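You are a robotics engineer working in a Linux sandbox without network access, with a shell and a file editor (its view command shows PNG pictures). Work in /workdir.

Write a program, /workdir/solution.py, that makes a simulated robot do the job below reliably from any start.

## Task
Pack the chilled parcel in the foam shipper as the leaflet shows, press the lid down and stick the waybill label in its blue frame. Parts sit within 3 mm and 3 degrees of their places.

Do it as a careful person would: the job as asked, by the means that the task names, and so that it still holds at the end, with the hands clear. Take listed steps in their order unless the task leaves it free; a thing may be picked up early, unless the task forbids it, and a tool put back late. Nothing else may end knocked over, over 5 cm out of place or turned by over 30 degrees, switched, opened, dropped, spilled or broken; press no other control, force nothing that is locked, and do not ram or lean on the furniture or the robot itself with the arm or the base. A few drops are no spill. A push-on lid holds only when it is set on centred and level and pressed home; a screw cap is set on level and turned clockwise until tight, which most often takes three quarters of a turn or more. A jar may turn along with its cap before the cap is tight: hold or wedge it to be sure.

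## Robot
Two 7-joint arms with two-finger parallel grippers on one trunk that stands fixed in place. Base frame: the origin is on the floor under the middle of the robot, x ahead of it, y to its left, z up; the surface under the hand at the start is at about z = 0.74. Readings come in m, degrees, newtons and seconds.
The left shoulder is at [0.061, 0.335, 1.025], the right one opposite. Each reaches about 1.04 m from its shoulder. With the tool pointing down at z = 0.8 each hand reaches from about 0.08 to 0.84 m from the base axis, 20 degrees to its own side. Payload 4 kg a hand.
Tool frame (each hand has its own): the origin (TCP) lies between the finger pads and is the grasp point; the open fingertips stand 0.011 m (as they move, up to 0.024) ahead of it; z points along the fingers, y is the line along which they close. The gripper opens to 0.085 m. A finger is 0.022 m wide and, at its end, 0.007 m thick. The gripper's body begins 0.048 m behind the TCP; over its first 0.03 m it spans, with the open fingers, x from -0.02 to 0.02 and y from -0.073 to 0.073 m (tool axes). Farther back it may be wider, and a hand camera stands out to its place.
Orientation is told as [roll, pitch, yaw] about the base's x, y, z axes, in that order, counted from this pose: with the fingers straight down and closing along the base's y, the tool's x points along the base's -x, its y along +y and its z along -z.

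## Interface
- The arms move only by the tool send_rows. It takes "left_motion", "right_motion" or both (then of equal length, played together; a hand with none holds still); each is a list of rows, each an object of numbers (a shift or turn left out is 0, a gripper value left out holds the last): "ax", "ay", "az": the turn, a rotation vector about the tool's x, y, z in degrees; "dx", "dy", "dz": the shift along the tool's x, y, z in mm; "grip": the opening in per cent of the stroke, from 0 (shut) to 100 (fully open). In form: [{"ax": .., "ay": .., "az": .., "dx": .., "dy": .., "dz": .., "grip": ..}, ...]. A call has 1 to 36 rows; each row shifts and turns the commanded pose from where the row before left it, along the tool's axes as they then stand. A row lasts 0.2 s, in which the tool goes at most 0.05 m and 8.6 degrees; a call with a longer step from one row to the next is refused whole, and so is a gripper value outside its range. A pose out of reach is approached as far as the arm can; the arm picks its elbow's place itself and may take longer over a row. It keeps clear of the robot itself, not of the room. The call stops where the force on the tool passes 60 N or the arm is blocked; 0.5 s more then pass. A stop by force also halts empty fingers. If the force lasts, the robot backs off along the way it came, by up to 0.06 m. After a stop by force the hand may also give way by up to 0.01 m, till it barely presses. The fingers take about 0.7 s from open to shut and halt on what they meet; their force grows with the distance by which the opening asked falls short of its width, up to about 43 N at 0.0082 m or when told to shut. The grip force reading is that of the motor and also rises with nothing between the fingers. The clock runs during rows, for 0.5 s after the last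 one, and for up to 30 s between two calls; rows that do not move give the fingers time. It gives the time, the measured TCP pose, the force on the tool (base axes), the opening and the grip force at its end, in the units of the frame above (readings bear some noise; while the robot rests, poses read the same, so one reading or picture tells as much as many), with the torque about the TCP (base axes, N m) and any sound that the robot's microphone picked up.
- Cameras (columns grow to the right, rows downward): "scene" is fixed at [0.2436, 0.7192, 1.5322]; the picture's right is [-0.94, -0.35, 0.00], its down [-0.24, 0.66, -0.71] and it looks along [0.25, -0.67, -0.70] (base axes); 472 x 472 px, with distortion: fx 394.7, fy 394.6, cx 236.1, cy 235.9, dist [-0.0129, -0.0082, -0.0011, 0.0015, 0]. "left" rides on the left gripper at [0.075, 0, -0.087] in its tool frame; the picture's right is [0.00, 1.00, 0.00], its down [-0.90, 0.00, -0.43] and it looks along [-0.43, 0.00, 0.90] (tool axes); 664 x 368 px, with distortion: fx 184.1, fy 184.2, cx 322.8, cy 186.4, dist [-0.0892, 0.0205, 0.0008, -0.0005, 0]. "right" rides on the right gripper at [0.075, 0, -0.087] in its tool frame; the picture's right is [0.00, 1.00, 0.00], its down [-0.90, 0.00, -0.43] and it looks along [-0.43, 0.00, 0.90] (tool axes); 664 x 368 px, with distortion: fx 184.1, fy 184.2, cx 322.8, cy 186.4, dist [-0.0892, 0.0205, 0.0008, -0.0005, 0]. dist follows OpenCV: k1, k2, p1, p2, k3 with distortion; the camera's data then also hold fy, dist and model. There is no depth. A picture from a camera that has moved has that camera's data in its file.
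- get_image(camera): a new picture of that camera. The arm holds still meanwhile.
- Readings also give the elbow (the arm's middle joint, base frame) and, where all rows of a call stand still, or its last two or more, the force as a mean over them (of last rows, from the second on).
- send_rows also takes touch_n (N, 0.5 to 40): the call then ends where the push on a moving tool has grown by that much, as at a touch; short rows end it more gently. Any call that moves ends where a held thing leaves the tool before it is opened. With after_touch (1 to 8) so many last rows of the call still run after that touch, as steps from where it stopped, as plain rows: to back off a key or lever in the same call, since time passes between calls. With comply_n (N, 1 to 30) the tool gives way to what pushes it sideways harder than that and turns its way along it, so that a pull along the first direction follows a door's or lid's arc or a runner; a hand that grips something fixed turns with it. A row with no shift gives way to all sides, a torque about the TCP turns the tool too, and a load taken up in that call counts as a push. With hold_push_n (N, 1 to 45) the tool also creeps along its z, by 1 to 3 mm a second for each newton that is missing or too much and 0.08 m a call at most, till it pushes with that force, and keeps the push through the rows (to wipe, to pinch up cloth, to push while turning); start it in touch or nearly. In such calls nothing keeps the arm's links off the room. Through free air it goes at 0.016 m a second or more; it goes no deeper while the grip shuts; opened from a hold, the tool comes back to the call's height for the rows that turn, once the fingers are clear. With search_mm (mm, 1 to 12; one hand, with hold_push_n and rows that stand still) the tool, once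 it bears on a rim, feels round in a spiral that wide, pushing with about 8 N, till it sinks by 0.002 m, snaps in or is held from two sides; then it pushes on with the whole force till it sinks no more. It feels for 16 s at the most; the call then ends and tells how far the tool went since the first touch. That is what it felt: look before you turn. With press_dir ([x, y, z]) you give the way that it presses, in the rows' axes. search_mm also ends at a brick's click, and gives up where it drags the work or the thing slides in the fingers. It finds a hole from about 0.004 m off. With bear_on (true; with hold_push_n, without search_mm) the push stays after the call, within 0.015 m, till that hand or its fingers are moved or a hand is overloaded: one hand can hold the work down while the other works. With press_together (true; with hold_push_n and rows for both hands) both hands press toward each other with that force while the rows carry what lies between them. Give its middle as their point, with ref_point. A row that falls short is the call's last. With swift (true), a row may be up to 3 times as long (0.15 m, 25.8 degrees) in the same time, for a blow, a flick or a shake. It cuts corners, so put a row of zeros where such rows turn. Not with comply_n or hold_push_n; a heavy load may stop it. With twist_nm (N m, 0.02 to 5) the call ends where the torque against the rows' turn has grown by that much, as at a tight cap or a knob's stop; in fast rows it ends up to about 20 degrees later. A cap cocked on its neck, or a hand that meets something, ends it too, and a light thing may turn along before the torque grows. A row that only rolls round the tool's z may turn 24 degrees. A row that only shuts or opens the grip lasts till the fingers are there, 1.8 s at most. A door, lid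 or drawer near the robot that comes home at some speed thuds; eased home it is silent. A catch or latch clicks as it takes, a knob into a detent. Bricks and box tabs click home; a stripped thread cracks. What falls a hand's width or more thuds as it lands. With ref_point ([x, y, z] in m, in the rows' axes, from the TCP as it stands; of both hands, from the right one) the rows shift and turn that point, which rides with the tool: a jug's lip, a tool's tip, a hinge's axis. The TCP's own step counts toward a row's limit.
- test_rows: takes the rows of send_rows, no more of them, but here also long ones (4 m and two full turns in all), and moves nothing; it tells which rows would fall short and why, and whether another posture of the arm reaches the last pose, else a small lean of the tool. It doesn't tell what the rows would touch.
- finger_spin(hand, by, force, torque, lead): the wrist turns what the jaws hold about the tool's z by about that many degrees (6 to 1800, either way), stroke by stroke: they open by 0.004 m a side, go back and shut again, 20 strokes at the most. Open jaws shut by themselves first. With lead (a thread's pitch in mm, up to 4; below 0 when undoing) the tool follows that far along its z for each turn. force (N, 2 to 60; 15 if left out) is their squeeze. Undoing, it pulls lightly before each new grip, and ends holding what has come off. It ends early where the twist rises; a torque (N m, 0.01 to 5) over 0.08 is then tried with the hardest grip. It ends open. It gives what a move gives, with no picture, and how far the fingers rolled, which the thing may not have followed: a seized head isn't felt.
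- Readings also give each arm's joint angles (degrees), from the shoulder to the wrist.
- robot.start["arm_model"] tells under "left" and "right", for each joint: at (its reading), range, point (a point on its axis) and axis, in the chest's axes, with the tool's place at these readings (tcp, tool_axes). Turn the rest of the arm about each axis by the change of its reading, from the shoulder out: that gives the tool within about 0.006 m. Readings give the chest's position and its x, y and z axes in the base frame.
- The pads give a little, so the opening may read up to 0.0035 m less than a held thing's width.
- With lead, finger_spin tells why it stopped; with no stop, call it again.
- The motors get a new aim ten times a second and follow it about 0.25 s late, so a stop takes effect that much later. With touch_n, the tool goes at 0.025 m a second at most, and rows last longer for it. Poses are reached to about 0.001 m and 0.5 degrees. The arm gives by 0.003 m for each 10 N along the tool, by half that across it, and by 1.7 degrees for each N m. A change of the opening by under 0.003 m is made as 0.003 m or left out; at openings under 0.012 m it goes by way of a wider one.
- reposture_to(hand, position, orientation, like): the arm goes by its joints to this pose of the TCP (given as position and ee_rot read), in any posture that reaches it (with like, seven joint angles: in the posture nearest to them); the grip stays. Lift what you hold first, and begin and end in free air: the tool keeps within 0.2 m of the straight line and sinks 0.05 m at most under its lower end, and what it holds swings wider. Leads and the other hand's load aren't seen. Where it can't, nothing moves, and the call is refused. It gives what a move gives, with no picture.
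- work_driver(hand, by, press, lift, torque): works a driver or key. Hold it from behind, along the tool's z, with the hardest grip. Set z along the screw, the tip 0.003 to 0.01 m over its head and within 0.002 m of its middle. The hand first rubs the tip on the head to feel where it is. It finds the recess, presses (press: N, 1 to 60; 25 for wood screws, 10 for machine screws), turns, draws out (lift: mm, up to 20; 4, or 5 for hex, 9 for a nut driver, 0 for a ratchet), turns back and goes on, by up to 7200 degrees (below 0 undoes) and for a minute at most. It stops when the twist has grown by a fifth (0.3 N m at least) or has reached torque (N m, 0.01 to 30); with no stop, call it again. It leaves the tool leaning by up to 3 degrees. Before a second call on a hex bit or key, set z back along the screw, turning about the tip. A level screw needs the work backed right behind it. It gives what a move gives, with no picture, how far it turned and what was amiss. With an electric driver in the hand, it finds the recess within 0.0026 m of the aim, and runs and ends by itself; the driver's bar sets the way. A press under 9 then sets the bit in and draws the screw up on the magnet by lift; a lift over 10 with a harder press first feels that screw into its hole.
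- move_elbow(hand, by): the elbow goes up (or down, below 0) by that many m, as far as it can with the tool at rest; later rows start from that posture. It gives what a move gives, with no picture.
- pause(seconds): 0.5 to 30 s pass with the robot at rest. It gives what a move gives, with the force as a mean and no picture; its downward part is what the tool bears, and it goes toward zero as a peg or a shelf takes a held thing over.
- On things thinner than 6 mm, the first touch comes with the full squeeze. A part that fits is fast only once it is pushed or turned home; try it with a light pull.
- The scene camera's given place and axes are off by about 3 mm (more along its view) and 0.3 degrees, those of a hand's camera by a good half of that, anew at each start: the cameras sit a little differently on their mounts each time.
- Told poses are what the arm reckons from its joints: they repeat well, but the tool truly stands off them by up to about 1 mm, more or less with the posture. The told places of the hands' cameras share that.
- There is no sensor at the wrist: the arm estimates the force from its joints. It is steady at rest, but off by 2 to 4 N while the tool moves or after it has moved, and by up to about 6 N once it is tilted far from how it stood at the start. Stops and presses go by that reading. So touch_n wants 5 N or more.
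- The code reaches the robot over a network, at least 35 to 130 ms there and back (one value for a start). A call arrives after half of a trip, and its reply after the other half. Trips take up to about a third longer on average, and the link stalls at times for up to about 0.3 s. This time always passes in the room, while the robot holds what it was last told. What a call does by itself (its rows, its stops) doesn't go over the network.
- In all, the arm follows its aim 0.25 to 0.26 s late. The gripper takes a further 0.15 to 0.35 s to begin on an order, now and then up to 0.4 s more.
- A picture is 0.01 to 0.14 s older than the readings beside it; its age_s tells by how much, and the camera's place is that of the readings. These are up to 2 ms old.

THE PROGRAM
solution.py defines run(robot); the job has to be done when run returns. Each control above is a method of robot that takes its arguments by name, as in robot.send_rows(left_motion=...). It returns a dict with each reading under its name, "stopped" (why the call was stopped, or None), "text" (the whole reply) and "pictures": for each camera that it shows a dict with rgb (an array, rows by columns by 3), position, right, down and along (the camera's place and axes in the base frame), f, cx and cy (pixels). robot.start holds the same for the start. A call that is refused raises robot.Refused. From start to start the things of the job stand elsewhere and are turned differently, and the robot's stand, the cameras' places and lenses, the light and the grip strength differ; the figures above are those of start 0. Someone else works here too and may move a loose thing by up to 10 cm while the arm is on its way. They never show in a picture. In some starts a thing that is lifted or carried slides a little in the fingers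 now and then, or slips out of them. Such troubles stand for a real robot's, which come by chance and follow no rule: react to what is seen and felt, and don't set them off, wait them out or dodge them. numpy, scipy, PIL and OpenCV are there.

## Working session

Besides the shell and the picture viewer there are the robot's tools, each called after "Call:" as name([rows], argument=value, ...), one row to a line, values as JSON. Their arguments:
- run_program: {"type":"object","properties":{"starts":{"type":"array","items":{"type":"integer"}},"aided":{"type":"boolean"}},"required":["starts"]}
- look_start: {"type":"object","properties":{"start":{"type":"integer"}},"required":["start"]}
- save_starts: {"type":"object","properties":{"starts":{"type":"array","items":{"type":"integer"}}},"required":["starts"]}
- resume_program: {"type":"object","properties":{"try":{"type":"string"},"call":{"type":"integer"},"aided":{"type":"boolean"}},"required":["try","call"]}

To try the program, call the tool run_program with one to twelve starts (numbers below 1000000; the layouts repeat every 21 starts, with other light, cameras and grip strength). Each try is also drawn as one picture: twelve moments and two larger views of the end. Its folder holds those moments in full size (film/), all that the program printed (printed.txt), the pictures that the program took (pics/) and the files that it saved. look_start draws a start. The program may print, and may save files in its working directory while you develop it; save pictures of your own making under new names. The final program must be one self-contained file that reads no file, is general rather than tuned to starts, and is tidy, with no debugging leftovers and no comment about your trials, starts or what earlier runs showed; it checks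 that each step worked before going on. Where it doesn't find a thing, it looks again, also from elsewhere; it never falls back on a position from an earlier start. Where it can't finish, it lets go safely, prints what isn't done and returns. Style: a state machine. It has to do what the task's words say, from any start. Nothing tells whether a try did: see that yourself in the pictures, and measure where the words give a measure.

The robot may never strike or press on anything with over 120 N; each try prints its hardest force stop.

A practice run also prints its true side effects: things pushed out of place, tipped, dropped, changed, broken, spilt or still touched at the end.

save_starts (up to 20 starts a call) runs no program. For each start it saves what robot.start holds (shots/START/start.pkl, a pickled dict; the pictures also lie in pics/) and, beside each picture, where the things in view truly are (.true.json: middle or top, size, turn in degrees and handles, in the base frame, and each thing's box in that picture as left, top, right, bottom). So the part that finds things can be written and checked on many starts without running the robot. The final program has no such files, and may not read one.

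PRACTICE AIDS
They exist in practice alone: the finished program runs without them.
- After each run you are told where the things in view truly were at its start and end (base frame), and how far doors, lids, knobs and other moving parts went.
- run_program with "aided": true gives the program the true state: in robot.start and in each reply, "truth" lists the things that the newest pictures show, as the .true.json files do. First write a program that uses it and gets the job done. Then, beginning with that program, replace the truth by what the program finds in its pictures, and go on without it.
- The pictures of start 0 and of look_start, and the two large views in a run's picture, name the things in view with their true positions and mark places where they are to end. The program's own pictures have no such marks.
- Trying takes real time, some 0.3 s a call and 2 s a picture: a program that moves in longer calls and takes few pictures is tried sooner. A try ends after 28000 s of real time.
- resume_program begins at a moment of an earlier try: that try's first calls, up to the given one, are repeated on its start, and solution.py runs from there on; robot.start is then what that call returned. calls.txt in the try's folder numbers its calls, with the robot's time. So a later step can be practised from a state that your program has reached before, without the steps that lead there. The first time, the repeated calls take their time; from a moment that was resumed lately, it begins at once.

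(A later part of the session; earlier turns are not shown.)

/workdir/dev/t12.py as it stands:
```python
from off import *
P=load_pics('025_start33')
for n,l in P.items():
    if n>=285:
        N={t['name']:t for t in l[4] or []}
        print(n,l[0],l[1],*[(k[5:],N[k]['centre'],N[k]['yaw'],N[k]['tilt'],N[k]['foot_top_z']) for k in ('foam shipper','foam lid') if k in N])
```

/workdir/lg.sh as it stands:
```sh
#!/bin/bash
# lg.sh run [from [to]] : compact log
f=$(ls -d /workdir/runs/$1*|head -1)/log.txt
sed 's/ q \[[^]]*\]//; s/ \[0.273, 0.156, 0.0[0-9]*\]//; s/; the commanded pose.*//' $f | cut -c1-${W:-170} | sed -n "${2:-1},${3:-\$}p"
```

```bash
cd /workdir/dev && python3 ev2.py 025 2>&1 | cut -c1-200; python3 ev3.py 025 2>&1 | cut -c1-200 | head -70
```

```text
025_start21 t ['641.9'] parts 13 worst 2.9 [0.1, -2.9, 0.0] ice b ang 1.0 lid ([0.0, -1.0, -0.0], 0) label ([243.3, 43.3], -86.0) pull None repos 0
      ! the fingers caught the feeder
      ! the label isn't on its feeder
      ! the label can't be reached
      ! the label can't be reached
      ! the label can't be reached
      ! the label can't be reached
      ! the label can't be reached
      ! the label can't be reached
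      ! the label can't be reached
      ! the label can't be reached
      ! the label can't be reached
      ! the label can't be reached
      ! the label can't be reached
      ! the label can't be reached
      ! the label can't be reached
025_start22 t ['707.8'] parts 13 worst 1.9 [-0.0, 1.9, 0.0] ice b ang 0.0 lid ([1.0, -1.0, -0.0], 0) label ([277.6, -206.2], -3.0) pull None repos 0
      ! the left arm was stopped on its way
      ! the honey bottle has slipped out
      ! the honey bottle doesn't go in
      ! the honey bottle doesn't go in
      ! the lid isn't seated
      ! the lid isn't seated
      ! the lid isn't where it was
      ! the lid isn't where it was
      ! the lid isn't seated
      ! the lid isn't where it was
      ! the lid isn't where it was
      ! the lid isn't where it was
      ! the lid isn't where it was
      ! the lid isn't where it was
      ! the lid isn't where it was
025_start27 t ['852.5'] parts 13 worst 2.7 [-1.3, -2.3, 0.0] ice b ang 1.4210854715202004e-14 lid ([1.0, -0.1, -0.0], 0) label ([-0.9, 1.1], 0.0) pull ('0', '[0.74, 0.803]') repos 0
025_start29 t ['157.3'] parts 0  ang 0 lid ([-294.8, -130.6, -54.0], 0) label ([131.7, -493.0], -28.0) pull None repos 0
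025_start30 t ['631.4'] parts 13 worst 2.2 [0.7, -2.1, 0.0] chill ang 1.0 lid ([0.0, 0.0, -0.0], 0) label ([338.1, -139.9], 84.0) pull None repos 0
      ! reposture_to was refused: it found no way there; nothing moved
      ! the label isn't on its feeder
      ! the label isn't on its feeder
      ! the label isn't on its feeder
025_start31 t ['192.3'] parts 0  ang 0 lid ([233.9, 204.9, -54.0], 0) label ([85.3, -472.1], -6.0) pull None repos 0
      ! the long divider doesn't go in
      ! the long divider doesn't go in
      ! the long divider doesn't go in
      ! the long divider doesn't go in
      ! the long divider doesn't go in
      ! the long divider doesn't go in
      ! the long divider doesn't go in
      ! the long divider doesn't go in
      ! the long divider doesn't go in
      ! the long divider doesn't go in
      ! the long divider doesn't go in
      ! the long divider doesn't go in
      ! the long divider doesn't go in
      ! the long divider doesn't go in
      ! the long divider doesn't go in
025_start32 t ['616.9'] parts 13 worst 2.5 [0.7, -2.5, 0.0] ice b ang 1.4210854715202004e-14 lid ([56.4, 82.2, 3.0], 20) label ([128.7, -248.9], 30.0) pull None repos 0
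      ! the shipper isn't in sight
      ! it met something above its place
      ! the lid isn't seated
025_start33 t ['668.2'] parts 13 worst 3.0 [-0.2, 3.0, 0.0] ice b ang 1.0 lid ([42.7, 1.7, 4.0], 2) label ([2.9, -443.7], -77.0) pull ('0', '[0.74, 0.803]') repos 0
025_start35 t ['702.9'] parts 13 worst 3.1 [0.1, -3.1, 0.0] ice b ang 1.4210854715202004e-14 lid ([1.0, 0.0, -0.0], 0) label ([0.0, 0.0], 0.0) pull ('7', '[0.74, 0.834]') repos 0
      ! the shipper isn't in sight
      ! the shipper isn't in sight
      ! the shipper isn't in sight
      ! the shipper isn't in sight
      ! the shipper isn't in sight
      ! the shipper isn't in sight
      ! the shipper isn't in sight
      ! the shipper isn't in sight
      ! the shipper isn't in sight
      ! the shipper isn't in sight
025_start37 t ['561.5'] parts 13 worst 2.9 [0.1, -2.9, 0.0] ice b ang 1.4210854715202004e-14 lid ([71.0, 58.2, 19.0], 15) label ([115.5, -190.0], 3.0) pull None repos 0
      ! the lid isn't seated
025_start39 t ['368.8'] parts 8 worst 1.4 [1.4, 0.1, 0.0] short ang 1 lid ([-84.5, -201.3, -54.0], 0) label ([296.1, -468.4], 21.0) pull None repos 0
025_start40 t ['601.0'] parts 13 worst 2.9 [-2.1, -2.1, 0.0] ice b ang 2.842170943040401e-14 lid ([251.6, -82.4, -54.0], 0) label ([-6.7, -1.9], 0.0) pull None repos 0
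      ! the shipper isn't in sight
      ! the shipper isn't in sight
      ! the shipper isn't in sight
      ! the shipper isn't in sight
      ! the shipper isn't in sight
      ! the shipper isn't in sight
      ! the label didn't come down
      ! the label can't be reached
      ! the label can't be reached
      ! the label can't be reached
      ! the label can't be reached
      ! the label can't be reached
      ! the label can't be reached
      ! the label can't be reached
      ! the label can't be reached
025_start21 15 honey bot MOVED [-29.8, 66.4, 0.0] t0; honey bot slid [-0.4, 0.5, 5.6] t0; chilli sa slid [0.5, 0.8, 5.7] t0; lid slid [-0.5, -0.7, 4.0] t2
025_start22 18 short div OUT in carry z0.894; short div slid [5.1, 0.0, -1.3] t0; honey bot OUT in take z0.8428; chilli sa slid [0.2, -0.1, 5.2] t0; lid slid [0.7, 1.5, -4.0] t3; lid slid [0.9, 1.5, -
025_start27 14 lid slid [1.4, 0.4, -5.1] t0
025_start29 0 
025_start30 15 
025_start31 1 long divi slid [-3.6, 0.1, 22.6] t1
025_start32 14 SHIPPER [-54.9, 54.6] in carry lid
025_start33 14 lid slid [0.4, -0.7, 0.6] t10
025_start35 14 
025_start37 14 SHIPPER [-50.1, 59.0] in carry lid
025_start39 8 chilli sa MOVED [19.5, -86.5, 0.0] t0
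025_start40 14 
```

```bash
cd /workdir/dev && python3 t12.py | cut -c1-200; cd ..; W=150 ./lg.sh 025_start37 | tail -42; W=150 ./lg.sh 025_start39 | tail -8; W=150 ./lg.sh 025_start22 | grep -n -A12 "stopped on its way" | head -40
```

```text
285 seek_shipper left ('shipper', [0.504, 0.023, 0.771], -13.0, 0, [0.74, 0.803]) ('lid', [0.478, 0.019, 0.933], 11.0, 10, [0.872, 0.995])
288 seek_shipper left ('shipper', [0.504, 0.023, 0.771], -13.0, 0, [0.74, 0.803]) ('lid', [0.5, 0.05, 0.933], -79.0, 10, [0.872, 0.994])
291 carry left ('shipper', [0.504, 0.023, 0.771], -13.0, 0, [0.74, 0.803]) ('lid', [0.534, 0.16, 0.892], -13.0, 1, [0.854, 0.931])
299 inspect_lid left ('shipper', [0.504, 0.023, 0.771], -13.0, 0, [0.74, 0.803]) ('lid', [0.503, 0.023, 0.831], -13.0, 0, [0.794, 0.868])
312 inspect_lid left ('shipper', [0.505, 0.023, 0.771], -13.0, 0, [0.74, 0.803]) ('lid', [0.504, 0.024, 0.831], -13.0, 0, [0.794, 0.868])
317 sight_label right ('shipper', [0.505, 0.023, 0.771], -13.0, 0, [0.74, 0.803]) ('lid', [0.504, 0.024, 0.831], -13.0, 0, [0.794, 0.868])
328 lay_label left ('shipper', [0.505, 0.023, 0.771], -13.0, 0, [0.74, 0.803]) ('lid', [0.504, 0.024, 0.831], -13.0, 0, [0.794, 0.868])
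330 lay_label left ('shipper', [0.505, 0.023, 0.771], -13.0, 0, [0.74, 0.803]) ('lid', [0.504, 0.024, 0.831], -13.0, 0, [0.794, 0.868])
331 lay_label right ('shipper', [0.505, 0.023, 0.771], -13.0, 0, [0.74, 0.803]) ('lid', [0.504, 0.024, 0.831], -13.0, 0, [0.794, 0.868])
334 lay_label left ('shipper', [0.466, 0.031, 0.771], -13.0, 0, [0.74, 0.803]) ('lid', [0.503, 0.024, 0.835], -13.0, 2, [0.792, 0.877])
335 lay_label right ('shipper', [0.466, 0.031, 0.771], -13.0, 0, [0.74, 0.803]) ('lid', [0.503, 0.024, 0.835], -13.0, 2, [0.792, 0.877])
338 lay_label left ('shipper', [0.466, 0.031, 0.771], -13.0, 0, [0.74, 0.803]) ('lid', [0.496, 0.028, 0.834], -13.0, 8, [0.778, 0.891])
339 lay_label right ('shipper', [0.466, 0.031, 0.771], -13.0, 0, [0.74, 0.803]) ('lid', [0.496, 0.028, 0.834], -13.0, 8, [0.777, 0.891])
342 lay_label left ('shipper', [0.466, 0.031, 0.771], -13.0, 0, [0.74, 0.803]) ('lid', [0.503, 0.024, 0.833], -13.0, 2, [0.791, 0.875])
343 lay_label right ('shipper', [0.466, 0.031, 0.771], -13.0, 0, [0.74, 0.803]) ('lid', [0.503, 0.024, 0.833], -13.0, 2, [0.791, 0.875])
347 release_label left ('shipper', [0.466, 0.031, 0.771], -13.0, 0, [0.74, 0.803]) ('lid', [0.503, 0.023, 0.835], -13.0, 2, [0.792, 0.877])
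399 finish left ('shipper', [0.466, 0.031, 0.771], -13.0, 0, [0.74, 0.803]) ('lid', [0.508, 0.023, 0.835], -13.0, 2, [0.792, 0.877])
407 pulltest scene ('shipper', [0.467, 0.032, 0.771], -12.0, 0, [0.74, 0.803]) ('lid', [0.508, 0.024, 0.862], -13.0, 2, [0.82, 0.903])
408 pulltest left ('shipper', [0.467, 0.032, 0.771], -12.0, 0, [0.74, 0.803]) ('lid', [0.508, 0.024, 0.862], -13.0, 2, [0.82, 0.903])
  #344 t501.7 send_ l n7 [0.5989, 0.1098, 1.0304] F [0.1, 2.2, 0.8] w 0.0853 0.1 
  #345 pic left
  #347 t505.3 send_ l n13 [0.6104, -0.0239, 1.0295] F [0.3, 1.5, -0.8] w 0.0853 0.0 
  #348 pic left
== take_stock #348 t505.3 
== choose #348 t505.3 
== survey #348 t505.3 
  #350 t511.5 send_ l n13 [0.4202, 0.4496, 1.0209] F [0.2, 0.9, -0.7] w 0.0853 0.1 
  #352 t514.9 send_ r n13 [0.5607, -0.4193, 1.0284] F [0.0, -1.5, -0.2] w 0.0853 0.1 
  #353 pic right
  #355 t517.9 send_ r n7 [0.5596, -0.1793, 1.0297] F [1.1, -0.3, -1.6] w 0.0853 0.1 
  #356 pic right
  #358 t521.5 send_ r n13 [0.5791, -0.0398, 1.0294] F [0.3, -0.3, -1.3] w 0.0853 0.2 
  #359 pic right
  #361 t524.7 send_ r n11 [0.4201, -0.4502, 1.0195] F [0.9, -0.4, 0.2] w 0.0853 0.0 
  #363 t528.1 send_ l n13 [0.5602, 0.4199, 1.0298] F [-1.7, 0.0, 0.1] w 0.0853 0.0 
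  #364 pic left
  #366 t530.6 send_ l n7 [0.5599, 0.1791, 1.0309] F [-1.6, 1.0, -0.1] w 0.0853 0.1 
  #367 pic left
  #369 t534.1 send_ l n13 [0.5794, 0.0392, 1.0301] F [-0.7, 3.2, 1.8] w 0.0853 0.1 
  #370 pic left
== take_stock #370 t534.1 
== choose #370 t534.1 
== survey #370 t534.1 
  #372 t539.4 send_ l n11 [0.4195, 0.45, 1.0203] F [0.6, 2.6, -0.4] w 0.0853 0.0 
  #374 t542.8 send_ r n13 [0.4711, -0.49, 1.0286] F [0.9, 1.0, -0.1] w 0.0853 0.1 
  #375 pic right
  #377 t545.1 send_ r n7 [0.4702, -0.2496, 1.0291] F [0.0, 0.1, -0.4] w 0.0853 0.1 
  #378 pic right
  #380 t548.7 send_ r n13 [0.4901, -0.1102, 1.0289] F [0.1, -0.6, 0.0] w 0.0853 0.1 
  #381 pic right
  #383 t552.1 send_ r n9 [0.4209, -0.4499, 1.0188] F [0.5, -1.1, -1.5] w 0.0853 0.1 
  #385 t555.5 send_ l n13 [0.4705, 0.4897, 1.0297] F [0.0, -0.5, 0.2] w 0.0853 0.1 
  #386 pic left
  #388 t558.0 send_ l n7 [0.4701, 0.2494, 1.0299] F [-0.9, 1.8, -0.9] w 0.0853 0.0 
  #389 pic left
  #391 t561.5 send_ l n13 [0.4901, 0.1091, 1.0301] F [0.1, 4.2, 0.8] w 0.0853 0.0 
  #392 pic left
== take_stock #392 t561.5 
== choose #392 t561.5 
== give_up #392 t561.5 
== end t561.5
  #270 t365.5 send_ l n7 [0.47, 0.2497, 1.0305] F [-0.5, -0.2, 0.8] w 0.0851 0.0 
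  #271 pic left
  #273 t368.8 send_ l n13 [0.49, 0.1097, 1.0303] F [1.2, -0.2, 0.8] w 0.0851 0.1 
  #274 pic left
== take_stock #274 t368.8 
== choose #274 t368.8 
== give_up #274 t368.8 
== end t368.8
110:!! setback the left arm was stopped on its way
111-== recover #82 t116.8 
112-  #83 t118.2 send_ l n1 [0.7148, 0.0591, 0.8939] F [0.2, 0.8, -1.7] w 0.0201 0.1 
113-  #84 t119.4 send_ l n3 [0.7142, 0.059, 0.9506] F [0.4, 0.4, -0.4] w 0.0201 0.1 
114-  #85 t120.8 send_ l n1 [0.7143, 0.0592, 0.9506] F [0.6, -0.4, 0.1] w 0.0849 0.0 
115-     truth short divider [0.725, 0.029, 0.767] yaw -90.0 tilt 0 [0.745, 0.789] [0.118, 0.003, 0.044]
116-     truth short divider [0.41, -0.019, 0.777] yaw -91.0 tilt 0 [0.755, 0.799] [0.118, 0.003, 0.044]
117-  #86 pic scene | true-believed base [-0.1, -1.5, 0.0] yaw -0.2 tilt 0 | shipper [0.8, -0.4] -0.3
118-== seek #86 t120.8 
119-  #88 t122.6 send_ l n5 [0.6819, 0.1434, 1.0001] F [1.4, 1.7, -1.4] w 0.0849 0.0 
120-     truth short divider [0.725, 0.029, 0.767] yaw -90.0 tilt 0 [0.745, 0.789] [0.118, 0.003, 0.044]
121-     truth short divider [0.41, -0.019, 0.777] yaw -91.0 tilt 0 [0.755, 0.799] [0.118, 0.003, 0.044]
122-  #89 pic left | true-believed base [-0.1, -1.5, 0.0] yaw -0.2 tilt 0 | shipper [0.8, -0.4] -0.3
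```

```bash
cd /workdir; for s in 32 37; do W=190 ./lg.sh 025_start$s | awk '/== approach .* lid/{f=1} f{print; n++} n>44{exit}' | grep -v "test" | cut -c1-190; echo; done; grep -ho "stopped[^.]*\.\|The call[^.]*\." runs/025*/log.txt | sed 's/[0-9.]\+/N/g' | sort | uniq -c | sort -rn | head
```

```text
== approach #268 t412.1 lid left pitch 0 lean 0 depth 17 cost 0
  #270 t413.9 send_ l n5 [0.5347, 0.186, 0.8546] F [0.1, 0.4, 2.0] w 0.0848 0.0 
  #271 pic left | true-believed base [0.2, -0.2, 0.0] yaw -0.1 tilt 0 | shipper [0.1, -0.5] -0.2
== take #271 t413.9 
  #272 t415.4 send_ l n2 [0.5347, 0.1861, 0.8413] F [-0.1, 0.4, 2.5] w 0.0848 0.1 
  #273 t417.2 send_ l n6 [0.5351, 0.186, 0.8194] F [0.8, 0.0, 2.2] w 0.0848 0.1 
  #274 t419.2 send_ l n1 [0.5352, 0.1859, 0.8225] F [-1.8, 0.9, 7.6] w 0.0549 17.1 
  #275 t420.2 send_ l n2 [0.5355, 0.1859, 0.8236] F [-2.7, 1.0, 9.9] w 0.0481 19.1 
  #276 t422.1 send_ l n4 [0.5349, 0.1862, 0.8394] F [-0.1, 0.1, 1.2] w 0.0439 18.9 
== carry #276 t422.1 
  #278 t426.1 send_ l n16 [0.4346, 0.0373, 0.938] F [0.8, 1.3, 0.4] w 0.0439 18.1 
  #279 pic left | true-believed tool [1.5, -0.2, 1.0] yaw 0.1 tilt 0 | shipper [0.1, -0.5] -0.2
     fit[check_hold] share 0.86 n127 shift [3.1, 0.2, -4.1] turn 0.3
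     fit[check_hold] share 0.81 n127 shift [3.8, 0.3, -4.9] turn 1.1
     fit[check_hold] share 0.01 n142 shift [0.9, 0.0, 15.8] turn 0.5
     fit[sight_shipper] share 0.51 n100 shift [-0.5, -0.4, 0.0] turn 0.1
== seek_shipper #279 t426.1 
  #281 t428.0 send_ l n5 [0.5616, 0.0631, 0.9998] F [-0.2, 0.6, 0.6] w 0.0439 18.3 
  #282 pic left | true-believed tool [1.2, -0.1, 0.8] yaw -0.1 tilt 0 | shipper [0.1, -0.5] -0.2
  #284 t431.5 send_ l n13 [0.4609, -0.0724, 0.9989] F [-0.4, 0.1, 1.1] w 0.0439 18.6 
  #285 pic left | true-believed tool [1.0, -0.1, 0.5] yaw -0.2 tilt 0 | shipper [0.1, -0.5] -0.2
!! setback the shipper isn't in sight
== recover #285 t431.5 
  #286 t432.8 send_ l n2 [0.4609, -0.0729, 1.0192] F [0.8, 0.8, 0.2] w 0.0439 18.5 
== carry #286 t432.8 
  #288 t436.2 send_ l n13 [0.4347, 0.0377, 0.9378] F [0.6, -0.7, 0.2] w 0.0439 18.7 
  #289 pic left | true-believed tool [1.9, 0.5, 0.8] yaw -0.1 tilt 0 | shipper [0.1, -0.5] -0.2
     fit[check_hold] share 0.87 n128 shift [3.2, 0.4, -3.7] turn 0.3
     fit[check_hold] share 0.80 n128 shift [3.9, 0.4, -4.4] turn 1.1
     fit[check_hold] share 0.04 n157 shift [-12.8, -0.3, 35.2] turn 8.6
     fit[sight_shipper] share 0.51 n100 shift [-0.7, -0.3, 0.0] turn 0.1
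== seek_shipper #289 t436.2 
  #291 t438.1 send_ l n5 [0.5619, 0.0638, 0.9997] F [-1.1, 0.5, 0.8] w 0.0439 19.2 
  #292 pic left | true-believed tool [1.8, 1.1, 0.7] yaw -0.4 tilt 0 | shipper [0.1, -0.5] -0.2
  #294 t441.8 send_ l n13 [0.4605, -0.0728, 0.9993] F [1.4, 0.5, -1.0] w 0.0439 18.0 
  #295 pic left | true-believed tool [0.3, 0.1, 1.1] yaw -0.4 tilt 0 | shipper [0.1, -0.5] -0.2
== carry #295 t441.8 
  #297 t447.9 send_ l n25 [0.6917, 0.0506, 0.9375] F [-0.3, 0.1, 0.9] w 0.0439 17.9 
  #298 pic left | true-believed tool [1.8, 0.1, 0.9] yaw -0.3 tilt 0 | shipper [-54.9, 54.6] 89.8
     fit[check_hold] share 0.79 n129 shift [3.2, 0.5, -3.9] turn 0.4
     fit[check_hold] share 0.55 n133 shift [1.4, -1.0, 0.4] turn 0.1
     fit[check_hold] share 0.79 n129 shift [4.3, 0.5, -4.5] turn 1.0
     fit[sight_shipper] share 0.58 n78 shift [-0.2, -0.5, 0.0] turn 1.0
== set_lid #298 t447.9 
  #299 t449.7 send_ l n5 [0.6399, -0.0459, 0.9386] F [0.2, 0.8, 1.0] w 0.0439 18.4 

== approach #265 t408.0 lid left pitch 0 lean 0 depth 17 cost 0
  #267 t410.1 send_ l n6 [0.5203, 0.1306, 0.8556] F [0.9, 2.0, 0.1] w 0.0853 0.0 
  #268 pic left | true-believed base [0.0, 0.4, 0.0] yaw 0.5 tilt 0 | shipper [0.4, -0.2] -0.2
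== take #268 t410.1 
  #269 t411.7 send_ l n2 [0.52, 0.1311, 0.8419] F [1.9, 1.8, -0.2] w 0.0853 0.0 
  #270 t413.5 send_ l n6 [0.5207, 0.131, 0.8192] F [1.2, 2.6, 0.7] w 0.0853 0.1 
  #271 t415.4 send_ l n1 [0.5208, 0.1309, 0.8223] F [-0.1, 2.8, 6.5] w 0.0515 24.5 
  #272 t416.5 send_ l n2 [0.5208, 0.1308, 0.8238] F [-1.1, 2.9, 8.2] w 0.0437 23.4 
  #273 t417.9 send_ l n4 [0.52, 0.1309, 0.8398] F [0.8, 0.9, -0.5] w 0.0424 24.2 
== carry #273 t417.9 
  #275 t422.3 send_ l n18 [0.4379, -0.0285, 0.9371] F [0.0, 2.9, 0.9] w 0.0424 25.1 
  #276 pic left | true-believed tool [1.7, 0.2, -0.1] yaw -0.1 tilt 0 | shipper [0.4, -0.2] -0.2
     fit[check_hold] share 0.88 n129 shift [1.7, 0.5, -0.8] turn 1.0
     fit[check_hold] share 0.88 n129 shift [1.6, 0.5, -0.8] turn 1.0
     fit[check_hold] share 0.00 n141 shift [0.1, -0.0, 16.0] turn 0.0
     fit[sight_shipper] share 0.52 n100 shift [-0.4, -0.8, 0.0] turn 0.0
== seek_shipper #276 t422.3 
  #278 t424.5 send_ l n5 [0.5701, -0.0113, 0.9989] F [0.0, 2.3, -1.0] w 0.0424 24.4 
  #279 pic left | true-believed tool [1.1, 0.7, 0.6] yaw -0.1 tilt 0 | shipper [0.4, -0.2] -0.2
  #281 t428.0 send_ l n13 [0.4571, -0.1386, 0.9981] F [-0.4, 1.5, 0.3] w 0.0424 24.9 
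  #282 pic left | true-believed tool [0.2, -0.1, 0.1] yaw 0.0 tilt 0 | shipper [0.4, -0.2] -0.2
== carry #282 t428.0 
  #284 t430.1 send_ l n4 [0.5283, -0.0489, 0.9368] F [-0.3, 1.0, 0.9] w 0.0424 24.7 
  #285 pic left | true-believed tool [0.6, 0.3, 0.4] yaw -0.4 tilt 0 | shipper [-50.1, 59.0] 89.8
     fit[check_hold] share 0.88 n129 shift [0.9, 0.6, -0.6] turn 0.8
     fit[check_hold] share 0.88 n129 shift [0.9, 0.6, -0.6] turn 0.8
     fit[check_hold] share 0.00 n141 shift [-0.0, 0.1, 16.0] turn 0.0
     fit[sight_shipper] share 0.56 n98 shift [7.5, 0.2, 0.0] turn 0.1
== set_lid #285 t430.1 
  #286 t432.2 send_ l n6 [0.5273, -0.1807, 0.9369] F [0.9, 3.2, 0.8] w 0.0424 24.7 
  #287 t433.9 send_ l n5 [0.5338, -0.1881, 0.9248] F [-0.9, 2.9, -0.1] w 0.0424 24.8 
  #288 t435.3 send_ l n4 [0.5343, -0.188, 0.9183] F [-0.4, 2.3, 0.3] w 0.0424 24.2 
== let_go #288 t435.3 
  #289 t436.9 send_ l n1 [0.5339, -0.1879, 0.9182] F [-0.1, 1.8, 0.7] w 0.0853 0.1 
  #290 t438.7 send_ l n5 [0.5292, -0.1826, 0.9291] F [0.6, 0.6, 0.5] w 0.0853 0.1 
  #291 t439.5 send_ l n1 [0.5292, -0.1827, 0.9288] F [0.5, 0.7, 0.5] w 0.0853 0.1 
== inspect_lid #291 t439.5 
  #292 t440.8 send_ l n3 [0.5582, -0.1443, 0.9509] F [-0.3, 1.5, 0.2] w 0.0853 0.0 
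  #293 pic left | true-believed box [0.5, 13.3, 19.0] yaw -5.2 tilt 15 | shipper [-57.7, 58.7] 89.8
     fit[inspect_lid] share 0.28 n263 shift [-12.8, -0.3, -8.2] turn 3.1
!! setback the lid isn't seated
== recover #293 t440.8 
  #294 t441.8 send_ l n1 [0.5579, -0.1445, 0.9505] F [-0.4, 1.5, 0.4] w 0.0853 0.1 
  #295 t442.8 send_ l n2 [0.5525, -0.1398, 0.9713] F [0.8, 1.1, 1.1] w 0.0853 0.1 
  #296 t443.7 send_ l n1 [0.5529, -0.1394, 0.9705] F [1.0, 1.5, 0.8] w 0.0853 0.1 
```

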